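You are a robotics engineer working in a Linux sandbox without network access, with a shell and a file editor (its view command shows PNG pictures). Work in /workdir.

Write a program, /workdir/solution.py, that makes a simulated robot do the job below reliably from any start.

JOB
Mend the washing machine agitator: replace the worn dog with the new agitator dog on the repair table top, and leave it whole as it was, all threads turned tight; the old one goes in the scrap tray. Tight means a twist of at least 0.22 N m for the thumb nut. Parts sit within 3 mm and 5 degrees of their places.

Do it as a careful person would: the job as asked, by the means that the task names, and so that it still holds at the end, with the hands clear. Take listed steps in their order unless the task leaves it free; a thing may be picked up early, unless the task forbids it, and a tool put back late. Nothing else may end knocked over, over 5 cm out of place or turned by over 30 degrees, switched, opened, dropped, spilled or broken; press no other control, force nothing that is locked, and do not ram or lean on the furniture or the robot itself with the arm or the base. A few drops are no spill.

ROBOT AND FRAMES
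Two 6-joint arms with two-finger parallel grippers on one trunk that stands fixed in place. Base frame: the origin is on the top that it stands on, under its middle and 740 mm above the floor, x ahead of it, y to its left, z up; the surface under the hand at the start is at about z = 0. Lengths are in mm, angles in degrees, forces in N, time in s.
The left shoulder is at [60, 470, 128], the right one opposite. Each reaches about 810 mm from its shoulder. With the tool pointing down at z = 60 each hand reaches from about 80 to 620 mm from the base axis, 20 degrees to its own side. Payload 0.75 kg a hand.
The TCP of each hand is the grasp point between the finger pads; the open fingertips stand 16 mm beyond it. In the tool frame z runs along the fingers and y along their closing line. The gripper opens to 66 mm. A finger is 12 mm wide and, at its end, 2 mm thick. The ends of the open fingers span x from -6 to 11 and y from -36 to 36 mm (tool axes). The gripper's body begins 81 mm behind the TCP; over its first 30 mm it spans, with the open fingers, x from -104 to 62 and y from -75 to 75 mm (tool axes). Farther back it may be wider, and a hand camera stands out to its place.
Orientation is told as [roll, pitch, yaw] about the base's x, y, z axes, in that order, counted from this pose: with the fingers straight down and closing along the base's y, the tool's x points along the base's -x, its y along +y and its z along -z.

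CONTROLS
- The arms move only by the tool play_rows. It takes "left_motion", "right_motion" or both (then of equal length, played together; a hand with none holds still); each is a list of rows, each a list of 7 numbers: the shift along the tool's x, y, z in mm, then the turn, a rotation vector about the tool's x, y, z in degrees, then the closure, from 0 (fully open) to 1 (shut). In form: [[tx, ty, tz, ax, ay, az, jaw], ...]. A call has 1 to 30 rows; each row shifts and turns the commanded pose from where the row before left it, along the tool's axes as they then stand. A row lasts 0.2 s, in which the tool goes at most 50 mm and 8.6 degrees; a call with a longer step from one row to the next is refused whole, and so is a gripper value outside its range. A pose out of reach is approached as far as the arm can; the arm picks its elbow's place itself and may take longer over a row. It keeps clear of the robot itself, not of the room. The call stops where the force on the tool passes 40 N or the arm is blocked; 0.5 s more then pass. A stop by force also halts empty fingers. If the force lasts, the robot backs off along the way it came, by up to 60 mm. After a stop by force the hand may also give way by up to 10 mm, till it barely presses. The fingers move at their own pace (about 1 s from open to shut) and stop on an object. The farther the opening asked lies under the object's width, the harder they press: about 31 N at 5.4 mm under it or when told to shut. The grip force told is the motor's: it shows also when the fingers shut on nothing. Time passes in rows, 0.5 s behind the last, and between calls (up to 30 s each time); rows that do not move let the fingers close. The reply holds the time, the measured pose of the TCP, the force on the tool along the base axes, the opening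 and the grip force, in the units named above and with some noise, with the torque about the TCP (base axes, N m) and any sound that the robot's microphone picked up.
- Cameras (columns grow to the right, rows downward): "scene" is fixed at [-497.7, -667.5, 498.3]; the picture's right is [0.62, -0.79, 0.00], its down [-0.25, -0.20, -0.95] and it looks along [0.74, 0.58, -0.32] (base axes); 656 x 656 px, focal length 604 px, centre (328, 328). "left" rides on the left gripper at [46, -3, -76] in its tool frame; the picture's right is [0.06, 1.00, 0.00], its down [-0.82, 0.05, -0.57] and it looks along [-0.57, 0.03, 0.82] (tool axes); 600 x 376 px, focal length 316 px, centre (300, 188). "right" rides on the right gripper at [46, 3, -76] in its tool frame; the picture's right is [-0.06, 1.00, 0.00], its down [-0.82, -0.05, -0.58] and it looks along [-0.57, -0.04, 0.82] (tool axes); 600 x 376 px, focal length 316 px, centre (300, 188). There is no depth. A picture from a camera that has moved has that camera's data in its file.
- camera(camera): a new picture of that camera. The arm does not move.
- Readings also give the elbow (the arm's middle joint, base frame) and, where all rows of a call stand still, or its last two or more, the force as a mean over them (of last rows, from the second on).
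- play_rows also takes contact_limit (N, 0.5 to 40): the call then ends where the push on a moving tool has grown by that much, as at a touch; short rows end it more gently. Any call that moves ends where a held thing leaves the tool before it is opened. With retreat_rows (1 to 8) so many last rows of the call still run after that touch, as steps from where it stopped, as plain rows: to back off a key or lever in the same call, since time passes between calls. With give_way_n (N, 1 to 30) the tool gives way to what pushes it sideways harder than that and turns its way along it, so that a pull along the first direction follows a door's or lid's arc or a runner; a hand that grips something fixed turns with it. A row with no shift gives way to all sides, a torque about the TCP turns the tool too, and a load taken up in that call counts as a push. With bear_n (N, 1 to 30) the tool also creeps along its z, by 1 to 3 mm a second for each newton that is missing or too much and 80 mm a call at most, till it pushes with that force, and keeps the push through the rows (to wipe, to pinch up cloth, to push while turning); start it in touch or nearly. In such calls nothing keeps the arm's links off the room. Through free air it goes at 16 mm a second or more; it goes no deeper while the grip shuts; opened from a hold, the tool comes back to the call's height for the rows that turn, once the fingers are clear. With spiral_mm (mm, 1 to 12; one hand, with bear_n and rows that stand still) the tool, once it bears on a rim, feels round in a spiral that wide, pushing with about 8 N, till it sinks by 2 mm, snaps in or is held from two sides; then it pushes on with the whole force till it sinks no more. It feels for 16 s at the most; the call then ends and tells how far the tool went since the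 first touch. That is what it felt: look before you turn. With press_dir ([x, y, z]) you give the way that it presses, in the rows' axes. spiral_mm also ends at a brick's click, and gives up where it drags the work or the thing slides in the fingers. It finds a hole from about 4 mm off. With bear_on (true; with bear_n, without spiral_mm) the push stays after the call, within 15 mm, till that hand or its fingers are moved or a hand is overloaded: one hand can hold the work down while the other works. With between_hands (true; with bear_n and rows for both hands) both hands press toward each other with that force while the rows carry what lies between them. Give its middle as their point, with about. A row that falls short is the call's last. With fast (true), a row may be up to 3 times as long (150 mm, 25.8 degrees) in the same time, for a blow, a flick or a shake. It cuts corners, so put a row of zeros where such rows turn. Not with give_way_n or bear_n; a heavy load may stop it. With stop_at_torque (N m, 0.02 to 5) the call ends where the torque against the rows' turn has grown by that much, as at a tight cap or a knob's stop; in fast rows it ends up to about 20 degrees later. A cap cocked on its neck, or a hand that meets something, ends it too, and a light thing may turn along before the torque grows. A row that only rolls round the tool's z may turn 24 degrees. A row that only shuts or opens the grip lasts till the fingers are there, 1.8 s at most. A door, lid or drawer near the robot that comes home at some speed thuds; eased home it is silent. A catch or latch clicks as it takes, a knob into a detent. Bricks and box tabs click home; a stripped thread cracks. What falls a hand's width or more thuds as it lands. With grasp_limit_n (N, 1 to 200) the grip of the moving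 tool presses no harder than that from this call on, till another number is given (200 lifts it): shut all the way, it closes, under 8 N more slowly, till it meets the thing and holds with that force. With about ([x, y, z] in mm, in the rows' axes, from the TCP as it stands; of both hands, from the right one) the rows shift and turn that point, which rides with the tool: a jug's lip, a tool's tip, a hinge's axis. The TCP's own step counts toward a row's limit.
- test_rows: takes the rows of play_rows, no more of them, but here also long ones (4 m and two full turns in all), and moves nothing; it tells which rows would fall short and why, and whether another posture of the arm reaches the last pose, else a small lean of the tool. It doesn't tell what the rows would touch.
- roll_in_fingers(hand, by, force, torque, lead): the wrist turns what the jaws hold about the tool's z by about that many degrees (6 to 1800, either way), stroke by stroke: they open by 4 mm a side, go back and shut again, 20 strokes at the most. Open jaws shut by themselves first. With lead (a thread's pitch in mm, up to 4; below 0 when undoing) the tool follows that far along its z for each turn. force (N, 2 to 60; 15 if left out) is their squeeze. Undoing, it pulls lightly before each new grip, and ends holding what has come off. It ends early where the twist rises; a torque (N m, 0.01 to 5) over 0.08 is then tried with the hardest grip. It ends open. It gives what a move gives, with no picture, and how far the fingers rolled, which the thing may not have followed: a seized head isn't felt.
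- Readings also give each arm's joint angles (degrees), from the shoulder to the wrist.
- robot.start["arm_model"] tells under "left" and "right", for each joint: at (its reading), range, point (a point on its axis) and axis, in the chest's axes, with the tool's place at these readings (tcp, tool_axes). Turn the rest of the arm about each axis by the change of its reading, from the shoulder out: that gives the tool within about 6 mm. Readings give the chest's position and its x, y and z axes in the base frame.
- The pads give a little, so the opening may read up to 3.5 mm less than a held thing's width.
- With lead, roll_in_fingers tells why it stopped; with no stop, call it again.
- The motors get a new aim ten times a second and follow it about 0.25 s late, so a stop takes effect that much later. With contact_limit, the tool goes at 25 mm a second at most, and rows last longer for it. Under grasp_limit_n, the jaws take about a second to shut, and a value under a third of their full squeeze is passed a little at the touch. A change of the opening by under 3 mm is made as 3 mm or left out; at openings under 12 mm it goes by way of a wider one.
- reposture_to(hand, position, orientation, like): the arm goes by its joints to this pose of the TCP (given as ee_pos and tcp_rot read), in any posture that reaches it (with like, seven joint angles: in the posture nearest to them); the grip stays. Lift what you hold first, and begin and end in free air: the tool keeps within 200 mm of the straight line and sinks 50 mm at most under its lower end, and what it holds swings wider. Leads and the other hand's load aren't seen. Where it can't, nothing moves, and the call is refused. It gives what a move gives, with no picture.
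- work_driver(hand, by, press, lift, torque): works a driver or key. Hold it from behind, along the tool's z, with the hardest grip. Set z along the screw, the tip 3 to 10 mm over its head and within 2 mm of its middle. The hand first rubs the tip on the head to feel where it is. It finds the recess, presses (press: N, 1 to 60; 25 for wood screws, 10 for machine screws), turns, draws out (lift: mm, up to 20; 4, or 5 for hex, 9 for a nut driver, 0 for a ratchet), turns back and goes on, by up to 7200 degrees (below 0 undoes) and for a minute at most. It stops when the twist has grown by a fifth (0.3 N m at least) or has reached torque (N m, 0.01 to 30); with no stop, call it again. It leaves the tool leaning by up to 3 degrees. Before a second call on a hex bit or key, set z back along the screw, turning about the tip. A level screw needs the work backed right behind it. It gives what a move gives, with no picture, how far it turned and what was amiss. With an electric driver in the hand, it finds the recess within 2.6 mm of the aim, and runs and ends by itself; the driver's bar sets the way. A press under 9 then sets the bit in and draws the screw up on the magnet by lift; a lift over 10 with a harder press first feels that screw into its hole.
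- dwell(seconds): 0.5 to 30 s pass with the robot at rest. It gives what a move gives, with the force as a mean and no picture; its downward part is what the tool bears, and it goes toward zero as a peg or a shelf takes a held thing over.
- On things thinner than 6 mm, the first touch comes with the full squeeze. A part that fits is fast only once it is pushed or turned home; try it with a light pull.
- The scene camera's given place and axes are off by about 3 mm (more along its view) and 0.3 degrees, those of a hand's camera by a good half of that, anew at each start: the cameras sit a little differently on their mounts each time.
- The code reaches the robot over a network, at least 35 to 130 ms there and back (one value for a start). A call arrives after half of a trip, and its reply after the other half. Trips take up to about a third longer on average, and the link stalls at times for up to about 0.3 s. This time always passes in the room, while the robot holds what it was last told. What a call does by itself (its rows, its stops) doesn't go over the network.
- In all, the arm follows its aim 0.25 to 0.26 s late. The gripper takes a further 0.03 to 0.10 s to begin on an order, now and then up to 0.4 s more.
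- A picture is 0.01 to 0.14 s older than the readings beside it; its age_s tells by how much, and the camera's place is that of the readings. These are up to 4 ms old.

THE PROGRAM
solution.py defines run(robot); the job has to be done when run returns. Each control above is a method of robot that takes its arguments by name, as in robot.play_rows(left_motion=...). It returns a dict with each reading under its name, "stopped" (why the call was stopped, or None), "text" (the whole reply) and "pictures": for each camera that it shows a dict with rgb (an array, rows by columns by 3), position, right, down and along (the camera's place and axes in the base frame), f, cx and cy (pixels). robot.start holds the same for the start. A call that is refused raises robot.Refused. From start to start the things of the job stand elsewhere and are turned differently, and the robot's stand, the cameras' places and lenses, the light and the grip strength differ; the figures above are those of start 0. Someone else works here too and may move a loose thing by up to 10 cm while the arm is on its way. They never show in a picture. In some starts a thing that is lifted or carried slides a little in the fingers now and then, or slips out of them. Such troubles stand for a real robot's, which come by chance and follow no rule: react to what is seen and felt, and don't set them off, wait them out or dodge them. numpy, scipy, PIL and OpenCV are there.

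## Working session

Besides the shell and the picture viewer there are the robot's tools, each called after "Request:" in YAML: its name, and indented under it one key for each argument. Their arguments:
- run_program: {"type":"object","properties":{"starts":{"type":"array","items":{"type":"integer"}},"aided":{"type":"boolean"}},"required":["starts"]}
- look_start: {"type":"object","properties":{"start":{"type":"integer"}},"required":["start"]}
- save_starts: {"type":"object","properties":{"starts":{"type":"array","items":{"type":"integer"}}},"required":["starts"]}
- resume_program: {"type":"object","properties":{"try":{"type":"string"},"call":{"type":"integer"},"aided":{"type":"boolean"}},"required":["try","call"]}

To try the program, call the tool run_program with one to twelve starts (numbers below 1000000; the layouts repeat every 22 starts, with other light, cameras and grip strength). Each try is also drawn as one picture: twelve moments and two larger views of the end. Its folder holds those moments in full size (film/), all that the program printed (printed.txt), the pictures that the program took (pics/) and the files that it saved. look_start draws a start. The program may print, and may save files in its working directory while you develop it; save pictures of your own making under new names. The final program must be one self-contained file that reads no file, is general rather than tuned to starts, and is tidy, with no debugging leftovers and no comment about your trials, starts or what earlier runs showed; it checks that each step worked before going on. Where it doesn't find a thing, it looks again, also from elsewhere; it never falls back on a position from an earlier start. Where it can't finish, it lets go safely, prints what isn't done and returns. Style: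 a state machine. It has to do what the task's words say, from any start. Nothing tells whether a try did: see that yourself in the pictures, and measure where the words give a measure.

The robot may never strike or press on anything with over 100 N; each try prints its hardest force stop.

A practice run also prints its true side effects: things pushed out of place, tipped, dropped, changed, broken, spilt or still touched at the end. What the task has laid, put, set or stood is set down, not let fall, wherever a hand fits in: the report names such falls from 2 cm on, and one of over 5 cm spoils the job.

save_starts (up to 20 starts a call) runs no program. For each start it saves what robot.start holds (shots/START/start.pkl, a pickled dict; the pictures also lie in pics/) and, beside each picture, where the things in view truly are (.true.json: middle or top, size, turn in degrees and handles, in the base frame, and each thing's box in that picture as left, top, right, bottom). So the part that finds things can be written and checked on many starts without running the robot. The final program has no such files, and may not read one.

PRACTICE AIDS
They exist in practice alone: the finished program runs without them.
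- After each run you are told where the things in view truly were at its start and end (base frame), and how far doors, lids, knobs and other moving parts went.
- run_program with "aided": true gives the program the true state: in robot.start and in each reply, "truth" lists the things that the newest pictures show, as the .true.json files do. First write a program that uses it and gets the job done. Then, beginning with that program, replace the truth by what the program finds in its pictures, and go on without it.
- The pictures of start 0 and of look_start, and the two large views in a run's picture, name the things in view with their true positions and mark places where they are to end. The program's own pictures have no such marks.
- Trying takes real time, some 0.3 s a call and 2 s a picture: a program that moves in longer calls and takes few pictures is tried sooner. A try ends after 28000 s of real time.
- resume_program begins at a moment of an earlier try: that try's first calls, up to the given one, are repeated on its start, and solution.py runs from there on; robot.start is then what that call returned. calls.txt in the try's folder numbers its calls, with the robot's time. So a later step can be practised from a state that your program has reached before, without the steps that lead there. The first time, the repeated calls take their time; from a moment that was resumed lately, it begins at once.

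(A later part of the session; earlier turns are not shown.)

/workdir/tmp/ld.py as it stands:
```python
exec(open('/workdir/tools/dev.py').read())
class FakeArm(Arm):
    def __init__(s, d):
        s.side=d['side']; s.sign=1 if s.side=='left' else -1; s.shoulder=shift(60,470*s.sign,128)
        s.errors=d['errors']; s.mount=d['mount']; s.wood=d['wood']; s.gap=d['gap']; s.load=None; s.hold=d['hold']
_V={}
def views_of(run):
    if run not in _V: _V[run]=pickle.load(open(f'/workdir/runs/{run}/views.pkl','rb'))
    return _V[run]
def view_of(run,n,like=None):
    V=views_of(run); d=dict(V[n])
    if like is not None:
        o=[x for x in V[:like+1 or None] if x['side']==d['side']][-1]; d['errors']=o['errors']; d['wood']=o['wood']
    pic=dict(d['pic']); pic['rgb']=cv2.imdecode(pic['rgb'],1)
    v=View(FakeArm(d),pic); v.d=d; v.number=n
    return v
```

```bash
cd /workdir && cat src/h_scout.py src/i_fitter.py
```

```text
# ---------------------------------------------------------------- moving about and looking

class Scout:
    """Finds the things and keeps track of them. Only one arm at a time is away from its rest."""

    def __init__(self, robot):
        self.arms = [Arm(robot, side) for side in ('left', 'right')]
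        self.room = Room()
        self.agitator = self.room.agitator
        self.calibration = Calibration(self.arms)

    def fly(self, arm, goal):
        for leg in self.room.route(arm, goal):
            arm.follow(leg)

    def rest(self, arm):
        goal = upright(260, 470 * arm.sign, 360) @ DOWN
        if norm(offset(arm.pose, goal)[:3]) > 50:
            self.fly(arm, goal)

    def travel(self, arm, goal):
        for other in self.arms:
            if other is not arm:
                self.rest(other)
        self.fly(arm, goal)

    def sweep(self, arm):
        """Looks all round from high up, and learns the table's colour."""
        views = []
        for yaw in arm.sign * np.arange(105, -196, -60):
            self.travel(arm, upright(245, 250 * arm.sign, 350, yaw) @ shift(-80) @ DOWN)
            views.append(arm.look())
        near = TABLE[(abs(TABLE[:, 0] - 220) < 230) & (abs(TABLE[:, 1]) < 550)]
        hues = np.vstack([view.sample(view.hues(), view.pixels(near)[None])[0][view.shows(near, ())] for view in views])
        hues = hues[hues[:, 2] > np.median(hues[:, 2]) - 0.7]
        hues, glare = hues[glaring(hues) < 1], glaring(hues).mean()  # in glare, only the shaded wood shows its hue
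        hues = hues[hues[:, 0] > np.percentile(hues[:, 0], 40 + 55 * glare)]
        arm.wood = np.float32(np.median(hues, 0) + [0, 0, 0.3 * glare])
        return views

    def guess(self, thing, shape, views):
        poses, scores = self.room.seek(thing, shape, views)
        thing.pose = poses[scores.argmax()]

    def learn(self, views):
        """Calibrates on the views that show most of the agitator first; those that fail get a second turn."""
        shape, stand = self.agitator.shape, self.calibration.stands[-1]
        views = sorted(views, key=lambda view: -len(view.edges(shape, stand)[0]))
        for _ in range(min(len(views), 2)):
            views = [view for view in views if not self.calibration.add(view, shape)]
        self.agitator.pose = self.calibration.stands[-1]
        return len(views)

    def circle_agitator(self, arm, count, lowest):
        """Calibrates the arm on count views of the agitator from postures as unlike as may be."""
        views = []
        while count:
            if len(views) == 10:
                raise Failure(f'the {arm.side} camera cannot make out the agitator')
            middle, tried = self.agitator.pose[:3, 3] + [0, 0, 130], [view.joints for view in views]
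            self.travel(arm, self.room.vantage(arm, self.agitator, middle, (250, 320, 410, 530, 680), tried, lowest)[1])
            views.append(arm.look())
            count -= not self.learn(views[-1:])
        return views

    def look_at(self, thing, point, distance, views):
        """A view of the point, by the hand that is best placed, unlike the earlier views."""
        lowest = 320 if thing in (self.agitator, self.room.leaflet) else 140
        options = []
        for arm in self.arms:
            tried = [view.joints for view in views if view.arm is arm]
            options.append((*self.room.vantage(arm, thing, point, distance * np.array([1, 1.3, 1.7, 2.2]), tried,
                                               lowest), arm))
        effort, pose, arm = min(options, key=lambda option: option[0])
        if effort == np.inf:
            return None
        self.travel(arm, pose)
        return arm.look()

    def plain(self, view, thing, fit):
        """Whether the fit is beyond doubt. The knurled nut has fewer clean edges than the rest."""
        return (fit.edges > (0.52 if thing is self.room.nut else 0.7)
                and view.shows(carry(fit.pose, thing.shape.skin[:, :3]), self.room.blockers(view, thing)).mean() > 0.6)

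    def sight(self, view, thing, guess, reach, turned=180, flanks=()):
        """Takes the thing's pose from the view; tells whether the view showed it within reach of the guess and turned
        so far at most, or plainly lying there on one of the flanks."""
        blockers, twirl = self.room.blockers(view, thing), max(thing.twirl, 15 * lies(guess))
        if turned > 45:
            fits = [view.find(thing.shape, guess @ turn(2, side), reach, twirl, blockers) for side in thing.sides]
        else:
            fits = [view.find(thing.shape, guess, within, min(twirl, turned), blockers) for within in (4, reach)]
        best = max(fits, key=lambda fit: fit.merit + (0.08 if turned > 45 else 0.18) * (fit is fits[0]))
        if best.edges < 0.75:
            fits = [view.find(thing.shape, upright(*guess[:2, 3], 0, yaw) @ flank, reach, 23, blockers)
                    for flank in flanks for yaw in range(0, 360, 45)]
            fits = [fit for fit in fits if self.plain(view, thing, fit)]
            best = max([best, *fits], key=lambda fit: fit.merit + 0.02 * (fit is best))
        if best.good:
            thing.pose = settled(best.pose)
        return best.good

    def inspect(self, arm, thing, turned=180):
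        """Measures the thing afresh from where the arm stands."""
        view = arm.look()
        if not self.sight(view, thing, thing.pose, 14, turned):
            raise Lost(thing, 'is not where it was')
        return view

    def locate(self, thing, earlier=()):
        """Finds the thing by its colours, and makes sure by a close look. As long as it does not show, the hands
        look at what they have not seen of the table, nearest first to where it was."""
        origin = upright(250, 0) if thing.pose is None else thing.pose
        middle, views, refuted = thing.shape.skin[:, :3].mean(0), [], []
        origin = upright(*carry(origin, middle[None])[0, :2], 0, yaw_of(origin))
        unseen = self.room.table[np.argsort(apart(shift(*self.room.table.T), origin))]
        unseen = unseen[self.room.distance(unseen, thing) > 15]

        def likeliest():
            poses, scores = self.room.seek(thing, thing.shape, [*earlier, *views])
            scores *= sum(apart(poses, pose) < 30 for pose in refuted) < 2
            return poses[scores.argmax()] if scores.max() > 0.2 else None

        guess, flanks = (likeliest(), ()) if earlier else (origin, thing.flanks)
        while len(views) < 14 and len(unseen):
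            if guess is None:
                view = self.look_at(thing, unseen[0], 350, views)
                unseen = unseen[norm(unseen - unseen[0], axis=1) > 60]
            else:
                view = self.look_at(thing, carry(guess, middle[None])[0], 150 + 1.5 * thing.radius, views)
                refuted.append(guess)
            if view:
                views.append(view)
                unseen = unseen[~view.shows(unseen, self.room.blockers(view, thing))]
                if guess is not None and self.sight(view, thing, guess, 12 + thing.radius / 2, flanks=flanks):
                    return views
            guess = likeliest()
        raise Failure(f'the {thing.name} cannot be found')

    def gauge(self, view, part):
        """How far the part lies above its place on the agitator, or None if it is not there."""
        place, blockers = self.agitator.pose @ part.seat, [(self.agitator.without(part), self.agitator.pose)]
        pose = view.search(part.shape, place, part.play, 0.5, blockers, span(part.twirl / 15, 3))
        fit = view.refine(part.shape, pose, pose, (1, 1, 0.3, 1, 1, 0.1 + part.twirl / 15), blockers)
        return pose[2, 3] - place[2, 3] if fit.good and fit.edges > part.likeness else None

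    def behold(self, arm):
        """Measures how the load lies in the fingers, where it may have slid down; tells whether that was seen."""
        view, part = arm.look(), arm.load
        before, steps = view.tool @ arm.hold, lattice(span(3, 1), span(1, 1), [0], [0], [0], [0])
        poses = (shift(z=np.arange(-18, 5))[:, None] @ view.tool @ twist(steps) @ arm.hold).reshape(-1, 4, 4)
        pose = poses[np.argmax(view.scores(part.shape, poses, before, 1) - norm(offset(poses, before), axis=1) / 300)]
        expected = shift(z=min(pose[2, 3] - before[2, 3] + 2, 0)) @ before
        fit = view.refine(part.shape, pose, expected, (3, 1, 2, 0.5, 1.5, 0.1 + part.twirl / 45), axes=view.tool)
        if fit.good:
            arm.hold = inv(view.tool) @ fit.pose
        return fit.good

    def hunt(self, part, views):
        """Seeks the part in any pose on or at the agitator, first by its colour and then by its edges; tells whether
        the views bear one out."""
        shape, blockers = part.shape, [(self.agitator.shape, self.agitator.pose)]
        middle = shift(z=-shape.skin[:, 2].mean())
        places = nudge(shift(z=120) @ self.agitator.pose, shifts(120, 8, 112, 8))
        colours = sum(view.colour(shape, places @ middle) * view.open_to(places[:, :3, 3], shift(), blockers)
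                      for view in views)
        yaw, tilt, side = lattice(np.arange(0, 360, 30), [0, 15, 30, 45, 65, 90, 180], part.sides).T
        starts = places[colours.argmax()] @ turn(2, yaw) @ turn(1, tilt) @ turn(2, side)
        for step in part.radius / 16 + np.array([2.5, 0.5]):
            poses = np.array([nudge(start, shifts(3 * step, step, 3 * step, step)) for start in starts])
            scores = [sum(view.scores(shape, near @ middle, start @ middle, step / 1.5, blockers) for view in views)
                      for start, near in zip(starts, poses)]
            best = poses.reshape(-1, 4, 4)[np.argmax(scores)]
            starts = best @ twist(lattice([0], [0], [0], span(12, 6), span(12, 6), span(part.twirl / 3, 10)))
        best = best @ middle
        fits = [(view.refine(shape, best, best, np.full(6, 4), blockers, (4, 3, 2, 1.5, 1.5)), view) for view in views]
        fits = [(fit, view) for fit, view in fits if fit.good]
        plain = [fit for fit, view in fits if len(fits) > 1 and self.plain(view, part, fit)]
        if plain:
            part.pose = settled(plain[0].pose)
        return bool(plain)

    def search_agitator(self, part):
        """Looks from several sides whether the part is in its place on the agitator, or else somewhere on it."""
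        agitator, place, views = self.agitator, self.agitator.pose @ part.seat, []
        others, origin = [other for other in agitator.parts if other is not part], self.room.place_of(part)
        agitator.parts, part.pose = others + [part], None
        for _ in range(3):
            view = self.look_at(agitator, place[:3, 3], 220, views)
            if view and self.sight(view, agitator, agitator.pose, 20) and self.gauge(view, part) is not None:
                return True
            views += [view] if view else []
        agitator.parts, part.pose = others, upright(*origin[:2, 3], yaw=yaw_of(origin))
        return len(views) > 1 and self.hunt(part, views)
# ---------------------------------------------------------------- handling the parts

PITCH = 1.25  # of the stud's thread
NUT_DOWN, NUT_LOOSE = 176., 183.  # the height of the nut when it is tight, and when it lies on the thread's end
FIRM_TWIST = 0.46  # N m, as read: the 0.22 asked for, the wrist's friction and a margin
PROBES = 1.3 * np.array([(0, 0), (1, 0), (-1, 0), (0, 1), (0, -1), (1, 1), (-1, -1), (1, -1), (-1, 1), (2, 0), (-2, 0)])


class Fitter(Scout):
    """Takes parts up, carries them, and sets them down or in."""

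    def holder(self, part):
        return self.agitator if part in self.agitator.parts else part

    def approach(self, part, plan):
        """Takes hold of the part as the plan says. The plan is made anew till a look from above bears it out."""
        for _ in range(4):
            move, place = plan(), self.room.place_of(part)
            move.arm.grip(part.opening)
            self.travel(move.arm, self.room.hover(place, move.hold))
            self.inspect(move.arm, self.holder(part))
            if abs(offset(self.room.place_of(part), place)).max() < 8:
                break
        arm, place = move.arm, self.room.place_of(part)
        grasp, hover = place @ inv(move.hold), self.room.hover(place, move.hold)
        slant = (hover - grasp)[:3, 3] / (hover - grasp)[2, 3]
        arm.sound = None
        arm.go(shift(*28 * slant) @ grasp)
        arm.settle(shift(*28 * slant) @ grasp, 1.5, 3)
        if arm.lower(grasp, 7, slant) > 7:
            raise Lost(self.holder(part), 'stops the open fingers')
        self.inspect(arm, self.holder(part), turned=4)
        self.clasp(arm, part, move.hold)
        return arm

    def clasp(self, arm, part, hold):
        place = self.room.place_of(part)
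        if abs(offset(place @ inv(hold), arm.pose)).max() > 12:
            raise Lost(self.holder(part), 'has moved')
        arm.settle(place @ inv(hold), 0.7)
        arm.grip(0)
        if arm.sound == 'pop':  # the grip has jarred the cup loose; let go, it settles straight and does not jam
            arm.grip(part.opening)
            arm.grip(0)
        if not -3.5 < arm.gap - part.width < part.excess:
            raise Lost(part, 'was missed by the fingers')
        arm.load, arm.hold = part, shift(*(inv(arm.pose) @ place - hold)[:3, 3] * [1, 0, 1]) @ hold

    def lift(self, arm):
        """Draws the gripped part up, slowly at first; tells whether it came loose."""
        part = arm.load
        goal = self.room.hover(arm.pose @ arm.hold, arm.hold)
        if part is self.room.cup:  # it may be loose already, and the least dip would snap it home again
            arm.send((shift(z=6) @ arm.command)[None])
        if not arm.pull(LIGHT_PULL if part is self.room.nut else 25):
            return False
        if part in self.agitator.parts:
            self.agitator.parts.remove(part)
        part.pose = None
        arm.go(shift(z=8) @ arm.pose, 3, touching=True)
        arm.go(goal, 12)
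        self.behold(arm)
        return True

    def take(self, part, plan):
        arm = self.approach(part, plan)
        if not self.lift(arm):
            raise Lost(part, 'is stuck')
        return arm

    def release(self, arm):
        """Opens the fingers without a jerk and takes them straight up."""
        part, goal = arm.load, self.room.hover(arm.pose @ arm.hold, arm.hold)
        arm.relax()
        arm.grip(part.opening)
        arm.go(goal, 12)

    def set_down(self, arm, place):
        """A place that turns out to be blocked is not chosen again."""
        part = arm.load
        try:
            self.travel(arm, self.room.hover(place, arm.hold))
            self.behold(arm)
            goal = place @ inv(arm.hold)
            arm.go(shift(z=18) @ goal)
            if arm.lower(shift(z=-15) @ goal, 3) > 27:
                raise Blocked(f'the {part.name} meets something above the table')
        except Blocked:
            self.room.clutter = np.vstack([self.room.clutter, place[:3, 3]])
            raise
        part.pose = settled(arm.pose @ arm.hold)
        self.release(arm)
        self.inspect(arm, part)

    def put_aside(self, arm):
        """Sets the load down on a free spot near its berth, or else near the hand; upright, if the hold allows."""
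        part, hanging = arm.load, DOWN @ arm.hold
        spots, costs = self.room.parking(part, arm.pose if part.berth is None else part.berth)
        try:
            move = self.room.plan([arm], part, spots, costs)
        except Blocked:
            spots = shift(z=4 - carry(hanging, part.hull)[:, 2].min()) @ spots @ hanging
            move = self.room.plan([arm], part, spots, costs)
        self.set_down(arm, move.goal)

    def stand_up(self, part):
        """A part that has fallen over is taken with the hand leaning one way, and set down leaning the other."""
        for _ in range(5):
            if not lies(part.pose):
                return
            plan = functools.partial(self.room.plan, self.arms, part, *self.room.righting(self.arms, part))
            self.set_down(self.take(part, plan), plan().goal)
            self.locate(part)
        raise Failure(f'the {part.name} does not stand up')

    def fetch(self, part, goals, within):
        """Gets the part into a hand that can bring it to one of the goals, passing it by the table if need be."""
        def plan():
            return self.room.plan(self.arms, part, *goals(), within)

        for _ in range(4):
            if not any(arm.load for arm in self.arms):
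                self.take(part, plan)
            move = plan()
            if apart(move.goal, within.pose) < 40:
                return move.arm
            self.set_down(move.arm, move.goal)
        raise Failure(f'the {part.name} cannot be brought to the {within.name}')

    def insert(self, arm, part, high):
        """Lowers the part onto the agitator till it rests at most high above its seat; where it meets a rim, it is
        tried again a little to the side. Only a dog leaves the agitator in view, though not how it is turned."""
        def aim(x=0., y=0.):
            if not self.behold(arm):
                raise Lost(part, 'lies askew in the fingers')
            return self.agitator.pose @ part.seat @ inv(arm.hold) @ shift(x, y)

        gate = shift(z=part.gate - part.seat[2, 3])
        self.travel(arm, self.room.hover(self.agitator.pose @ part.seat, arm.hold))
        arm.go(gate @ aim(), 12)
        for probe in PROBES:
            if isinstance(part, Dog):
                self.inspect(arm, self.agitator, turned=0)
            goal = aim(*probe)
            arm.settle(gate @ goal, 0.5, 6)
            height = arm.lower(shift(z=-8) @ goal, 2.5 if part.radius < 40 else 3.5) - 8
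            if height < -4:
                raise Lost(self.agitator, f'is not under the {part.name}')
            if height < high:
                self.agitator.parts.append(part)
                return height
            arm.rise((gate @ goal - arm.pose)[2, 3], 6)
        raise Lost(self.agitator, f'does not take the {part.name}')

    def press_cup(self, arm):
        """Pushes the gripped cup down, ever harder, till it snaps home."""
        start = arm.pose
        for depth in range(3, 31, 3):
            arm.follow(arm.solve(shift(z=-depth) @ start)[None], touching=True)
            if arm.sound == 'snap' or arm.lift > 27:
                return

    def slide(self, part, goal):
        """Slides the whole agitator along the table by the part. The hand trails, so it aims beyond the goal."""
        for _ in range(5):
            if apart(self.agitator.pose, goal) < 5:
                return
            arm = self.approach(part, lambda: self.room.hauling(self.arms, part, goal))
            end = shift(*offset(goal, self.agitator.pose)[:2]) @ arm.pose
            start, aim = arm.pose, shift(z=-1.5) @ end
            try:
                for _ in range(4):
                    arm.go(aim, 8, touching=True)
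                    if apart(arm.pose, end) < 1:
                        break
                    aim = shift(*offset(end, arm.pose)[:2] * 0.8) @ aim
            finally:
                self.agitator.pose = shift(*offset(arm.pose, start)[:2]) @ self.agitator.pose
            if arm.sound == 'pop':
                arm.relax()
                self.press_cup(arm)
            self.release(arm)
            self.inspect(arm, self.agitator)
        raise Failure('the agitator does not slide into place')

    def nut_hold(self, arm, roll):
        """The move by which the arm holds the nut on the stud with its wrist at that roll."""
        nut = self.room.nut
        holds = nut.holds(np.arange(0, 360, 5))
        rolls = arm.solve(self.agitator.pose @ nut.seat @ inv(holds))[:, 5]
        return cheapest(abs(rolls - roll)[None], arm, holds, [None])

    def regrip_nut(self, arm, roll):
        """Lets the nut go, rolls the wrist, and takes the nut again where it is seen; tells its height."""
        nut = self.room.nut
        arm.relax()
        arm.grip(nut.opening)
        arm.spin(roll - arm.joints[5])
        height = self.gauge(self.inspect(arm, self.agitator), nut)
        if height is None:
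            raise Lost(nut, 'is not seen on the stud')
        nut.seat = shift(z=height) @ nut.seat
        self.clasp(arm, nut, nut.holds([yaw_of(arm.pose) - yaw_of(self.agitator.pose)])[0])
        return nut.seat[2, 3]

    def turn_nut(self, arm, angle, press, **options):
        """Turns the gripped nut, bearing on it by press; tells whether a stop ended that."""
        nut, roll = self.room.nut, arm.joints[5]
        arm.go(shift(z=-press) @ arm.pose, touching=True)
        stopped = arm.spin(angle, angle * PITCH / 360, **options)
        nut.seat = shift(z=max(nut.seat[2, 3] - (arm.joints[5] - roll) * PITCH / 360, NUT_DOWN))
        return stopped

    def tighten_nut(self, arm):
        """Turns the nut on by small steps, bearing on it so that the base stays; tells whether the twist got firm."""
        self.turn_nut(arm, 20, 4, step=2.5)
        for _ in range(5):
            if arm.torque < FIRM_TWIST:
                arm.spin(7, step=2.5)
        return arm.torque > FIRM_TWIST - 0.07

    def free(self, arm):
        """Leaves the hand open and clear of everything; a loose part in it is set down."""
        part = arm.load
        if part and arm.gap < part.width - 6:
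            arm.load = None
            if part not in self.agitator.parts:
                part.pose = upright(*arm.pose[:2, 3], yaw=yaw_of(arm.pose @ arm.hold))
        elif part in self.agitator.parts:
            self.release(arm)
        if not arm.load and arm.gap < 60:
            arm.grip(arm.gap + 12)
        if self.room.headroom(arm):
            arm.rise(self.room.headroom(arm), 10)
        if arm.load:
            self.put_aside(arm)
        arm.grip(WIDEST)
```

```bash
cd /workdir && cat tmp/sn.py tmp/ed2.py && cat tools/hooks.py && cat tmp/res.py; ls runs | tail -30
```

```text
exec(open('/workdir/tmp/ld.py').read())
import time
def load(run, call=None, state=None):
    fs=sorted(glob.glob(f'/workdir/runs/{run}/snap_{call if call is not None else "*"}_{state or "*"}.pkl'),key=lambda f:int(f.split('snap_')[1].split('_')[0]))
    d=pickle.load(open(fs[0],'rb')); R=Room(); T={t.name:t for t in (R.cup,R.nut,R.retainer,R.sleeve,R.worn_dog,R.new_dog,R.agitator,R.tray,R.leaflet)}
    arms=[]
    for v in d['arms']:
        a=Arm.__new__(Arm); a.shunned=[]; vars(a).update(v); a.load=T.get(v['load']); arms.append(a)
    for n,v in d['things'].items():
        for k in ('pose','seat'):
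            if k in v: setattr(T[n],k,v[k])
    R.agitator.parts[:]=[T[n] for n in d['parts']]; R.clutter=d['clutter']
    if 'wall' in d: R.wall,R.table=d['wall'],d['table']
    else: R.note_table([view_of(run,n,14+8) for n in range(12)])
    return R,arms,d
def xy(p): return 'None' if p is None else f"({p[0,3]:.0f},{p[1,3]:.0f},{yaw_of(p):.0f})"
import re
def rep(f, a, b):
    p=[x for x in __import__('glob').glob(f'/workdir/src/{f}_*.py')][0]; s=open(p).read()
    assert s.count(a)==1,(f,a,s.count(a)); open(p,'w').write(s.replace(a,b))
def method(f, name, text):
    p=[x for x in __import__('glob').glob(f'/workdir/src/{f}_*.py')][0]; s=open(p).read()
    m=re.search(rf'\n    def {name}\(.*?(?=\n\n    def |\n\n    @|\n\n\n|\n*\Z)',s,re.S); assert m,name
    open(p,'w').write(s[:m.start()]+('\n'+text.strip('\n') if text else '')+s[m.end()+(0 if text else 1):])
import resource, pickle, time, os, traceback, sys
np.set_printoptions(precision=2, suppress=True, linewidth=200)
_S = dict(calls=0, t=0., truth={}, pics=0, depth=0, t0=time.time(), views=[], fit=None)
_out = open('out.txt', 'w'); os.makedirs('fits', exist_ok=True)
NAMES = {'agitator': 'agitator base', 'new dog': 'agitator dog', 'cup': 'softener cup', 'nut': 'thumb nut', 'retainer': 'retainer plate', 'sleeve': 'auger sleeve', 'scrap tray': 'scrap tray', 'leaflet': 'leaflet'}
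def log(*a): print(f"[{_S['calls']} t{_S['t']:.0f} r{time.time()-_S['t0']:.0f}]" + ' ' * _S['depth'], *a, file=_out, flush=True)
def P(p): return 'None' if p is None else f"({p[0,3]:.1f},{p[1,3]:.1f},{p[2,3]:.1f}|{yaw_of(p):.1f},{min(tilt_of(p),180-tilt_of(p)):.1f})"
def true_of(name):
    for k, o in _S['truth'].items():
        if 'centre' in o and (k == NAMES.get(name) or (name == 'worn dog' and 'worn' in k)): return f"T({o['centre'][0]:.0f},{o['centre'][1]:.0f},{o['foot_top_z'][0]:.0f}|{o['yaw']:.0f},{o['tilt']})"
    return ''
class Proxy:
    def __init__(s, r): s.r, s.start, s.Refused = r, r.start, r.Refused
    def __getattr__(s, n):
        def f(**k):
            r = getattr(s.r, n)(**k); _S['calls'] += 1; _S['t'] = r.get('t', _S['t'])
            if n == 'camera': _S['truth'] = {o['name']: o for o in r.get('truth') or []}; _S['pic'] = r['pictures'][k['camera']]
            for line in r['text'].split('\n'):
                if 'heard' in line or 'stopped' in line or 'reach' in line: log('>>', line[:200])
            return r
        return f
def wrap(cls, name, after=None):
    f = getattr(cls, name)
    def g(self, *a, **k):
        d = ' '.join(getattr(x, 'name', None) or getattr(x, 'side', None) or (P(x) if np.shape(x) == (4, 4) else f'{x:.1f}' if isinstance(x, (int, float)) else '') for x in a if not isinstance(x, (list, tuple)))
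        if not after: log(name, d)
        _S['depth'] += 1
        try: r = f(self, *a, **k)
        finally: _S['depth'] -= 1
        if after: log(name, d, '->', after(self, r, *a))
        return r
    setattr(cls, name, g)
def overlay(tag):
    if not _S['fit']: return ''
    v, shape, fit, blockers = _S['fit']; _S['fit'] = None; n = f"{v.number:03d}_{tag.replace(' ', '')}"
    im = cv2.resize(v.rgb, None, fx=2, fy=2, interpolation=cv2.INTER_CUBIC)
    if fit.pose is not None:
        for p in v.pixels(v.edges(shape, fit.pose, blockers)[0], fit.pose): cv2.circle(im, tuple(int(x) for x in np.round(((p + .5) * 2 - .5) * 16)), 12, (255, 0, 255), -1, cv2.LINE_AA, 4)
    im = np.ascontiguousarray(im[::-1, ::-1, ::-1]); cv2.putText(im, n, (6, 30), 0, 1, (0, 255, 0), 2); cv2.imwrite(f'fits/{n}.jpg', im)
    return f'#{v.number} e{fit.edges:.2f} c{fit.colour:.2f} all{_S.pop("all", "")}'
_refine = View.refine
def refine(self, shape, pose, expected, slack, blockers=(), *a, **k):
    fit = _refine(self, shape, pose, expected, slack, blockers, *a, **k); b = _S['fit']
    _S.setdefault('all', []).append(round(float(fit.edges), 2))
    if not b or b[0] is not self or fit.edges + fit.colour / 4 > b[2].edges + b[2].colour / 4: _S['fit'] = (self, shape, fit, blockers)
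    return fit
View.refine = refine
_look = Arm.look
def look(self):
    v = _look(self); v.number = len(_S['views']); pic = dict(_S['pic']); pic['rgb'] = cv2.imencode('.png', pic['rgb'])[1]
    _S['views'].append(dict(side=self.side, pic=pic, gap=self.gap, errors=self.errors.copy(), mount=self.mount, wood=self.wood, truth=_S['truth'], load=self.load and self.load.name, hold=self.hold, call=_S['calls'],
                            things={t.name: t.pose for t in JOB.room.standing()}, parts={p.name: p.seat for p in JOB.agitator.parts}))
    return v
Arm.look = look
wrap(Scout, 'sight', lambda s, r, v, t, *a: f"{r} {P(t.pose)} {true_of(t.name)} {overlay(t.name)}")
wrap(Scout, 'gauge', lambda s, r, v, t: f"{r if r is None else round(r, 2)} seat {t.seat[2,3]:.1f} {true_of(t.name)} {overlay('gauge' + t.name)}")
_behold = Scout.behold
def behold(self, arm):
    before = arm.hold
    try: return _behold(self, arm)
    finally: log('behold', arm.load.name, 'change', offset(arm.hold, before), 'hold', arm.hold[:3, 3], P(arm.pose @ arm.hold), true_of(arm.load.name), overlay('held' + arm.load.name))
Scout.behold = behold
wrap(Calibration, 'add', lambda s, r, v, sh: f"{r} {v.arm.side} {P(s.stands[-1])} {true_of('agitator')} {overlay('cal')} " + (str(v.arm.errors[:9]) if r else ''))
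wrap(Scout, 'fly', lambda s, r, a, g: f"miss {offset(a.pose, g)[:3]} q {a.joints.round()}")
wrap(Arm, 'lower', lambda s, r, *a: f"{r:.1f} at {P(s.pose)} F {s.lift}")
wrap(Arm, 'settle', lambda s, r, g, *a: f"{offset(s.pose, g)}")
wrap(Arm, 'grip', lambda s, r, *a: f"{s.gap} {P(s.pose)}")
wrap(Fitter, 'turn_nut', lambda s, r, a, *k: f"{r} j6 {a.joints[5]:.0f} tq {a.torque} F {a.lift} {P(a.pose)} seat {s.room.nut.seat[2,3]:.1f}")
wrap(Fitter, 'press_cup', lambda s, r, a: f"F {a.lift} {P(a.pose @ a.hold)}")
wrap(Arm, 'pull', lambda s, r, *a: f"{r} F {s.lift} {P(s.pose)}")
wrap(Room, 'workplace', lambda s, r, *a: f"{r[0].side} {P(r[1])} " + ' '.join(p.name + P(p.berth) for p in s.agitator.parts))
for _n in ('calibrate', 'survey', 'slide_out', 'take_off', 'unscrew', 'scrap_dog', 'put_on', 'screw_on', 'press_on', 'recover', 'withdraw'): wrap(Job, _n)
for _n in ('slide', 'insert', 'set_down', 'approach', 'lift', 'release'): wrap(Fitter, _n)
wrap(Scout, 'locate'); wrap(Scout, 'search_agitator'); wrap(Scout, 'hunt', lambda s, r, t, v: f"{r} {P(t.pose)} {true_of(t.name)} {overlay('hunt' + t.name)}")
wrap(Fitter, 'tighten_nut', lambda s, r, a: f'{r} j6 {a.joints[5]:.0f} tq {a.torque} F {a.lift}')
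_print = print
def print(*a, **k):
    if 'file' not in k: log('!!', *a)
    _print(*a, **k)
def things(job):
    r = job.room
    return {t.name: t for t in (r.agitator, r.tray, r.leaflet, r.cup, r.nut, r.retainer, r.sleeve, r.worn_dog, r.new_dog)}
def snapshot(job):
    d = dict(state=job.state.name, arms=[{k: (v and v.name if k == 'load' else v) for k, v in vars(a).items() if k != 'robot'} for a in job.arms],
             things={n: {k: v for k, v in vars(t).items() if k in ('pose', 'seat', 'berth')} for n, t in things(job).items()},
             parts=[p.name for p in job.agitator.parts], clutter=job.room.clutter, stands=job.calibration.stands,
             sightings=[(s.arm.side, *s[1:]) for s in job.calibration.sightings], worker=job.worker and job.worker.side,
             home=job.home, workplace=job.workplace, lane=job.room.lane, wall=job.room.wall, table=job.room.table, start={k: {a: b for a, b in v.items() if a != 'rgb'} for k, v in _S['start'].items()})
    pickle.dump(d, open(f"snap_{_S['calls']}_{job.state.name}.pkl", 'wb'))
def restore(robot, run, call, lost=None):
    import glob
    d = pickle.load(open(glob.glob(f'/workdir/runs/{run}/snap_{call}_*.pkl')[0], 'rb'))
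    robot.start = dict(robot.start, pictures=d['start']); job = Job(robot); T = things(job); A = {a.side: a for a in job.arms}
    for a, v in zip(job.arms, d['arms']): vars(a).update(v); a.load = T.get(v['load'])
    for n, v in d['things'].items(): vars(T[n]).update(v)
    job.agitator.parts[:] = [T[n] for n in d['parts']]; job.room.clutter = d['clutter']; job.calibration.stands = d['stands']
    job.calibration.sightings = [Sighting(A[s[0]], *s[1:]) for s in d['sightings']]
    job.worker, job.home, job.workplace, job.state = A.get(d['worker']), d['home'], d['workplace'], State[d['state']]; job.room.wall, job.room.table, job.room.lane = d['wall'], d['table'], d['lane']
    _S['calls'] = call
    if lost:
        name, pose, _S['calls'] = lost; t = T[name]; t.pose = pose; job.doubtful = [t]
        if t in job.agitator.parts: job.agitator.parts.remove(t)
        for a in job.arms: a.note(robot.start); a.resume(); a.load = None; a.closure = float(np.clip(1 - a.gap / 66, 0, 1))
    return job
RESUME = None; STOP = None
class Halt(BaseException): pass
def run(robot):
    global JOB
    try:
        robot = Proxy(robot)
        JOB = restore(robot, *RESUME) if RESUME else Job(robot); _S['start'] = robot.start['pictures']
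        def entered(action):
            def f():
                log('STATE', JOB.state.name, f'cpu {time.process_time():.0f}', 'mem', resource.getrusage(0).ru_maxrss // 1024); snapshot(JOB)
                if JOB.state.name == STOP: raise Halt
                action()
            return f
        JOB.machine = {k: (entered(a), n) for k, (a, n) in JOB.machine.items()}
        JOB.run()
    except Halt: pass
    except Exception: log(traceback.format_exc()); _print(traceback.format_exc()[-600:])
    finally: log('end', f'cpu {time.process_time():.0f}', 'mem', resource.getrusage(0).ru_maxrss // 1024); pickle.dump(_S['views'], open('views.pkl', 'wb'))
RESUME = ('054_start304', 404); STOP = 'SLEEVE_ON'
054_start307
054_start308
054_start309
054_start310
054_start311
060_start304
061_start304
062_start304
063_start300
063_start408
063_start414
063_start434
063_start436
063_start451
063_start454
063_start478
063_start487
063_start491
064_start0
064_start1
064_start12
064_start13
064_start2
064_start3
064_start4
064_start5
064_start6
064_start7
064_start8
064_start9
```

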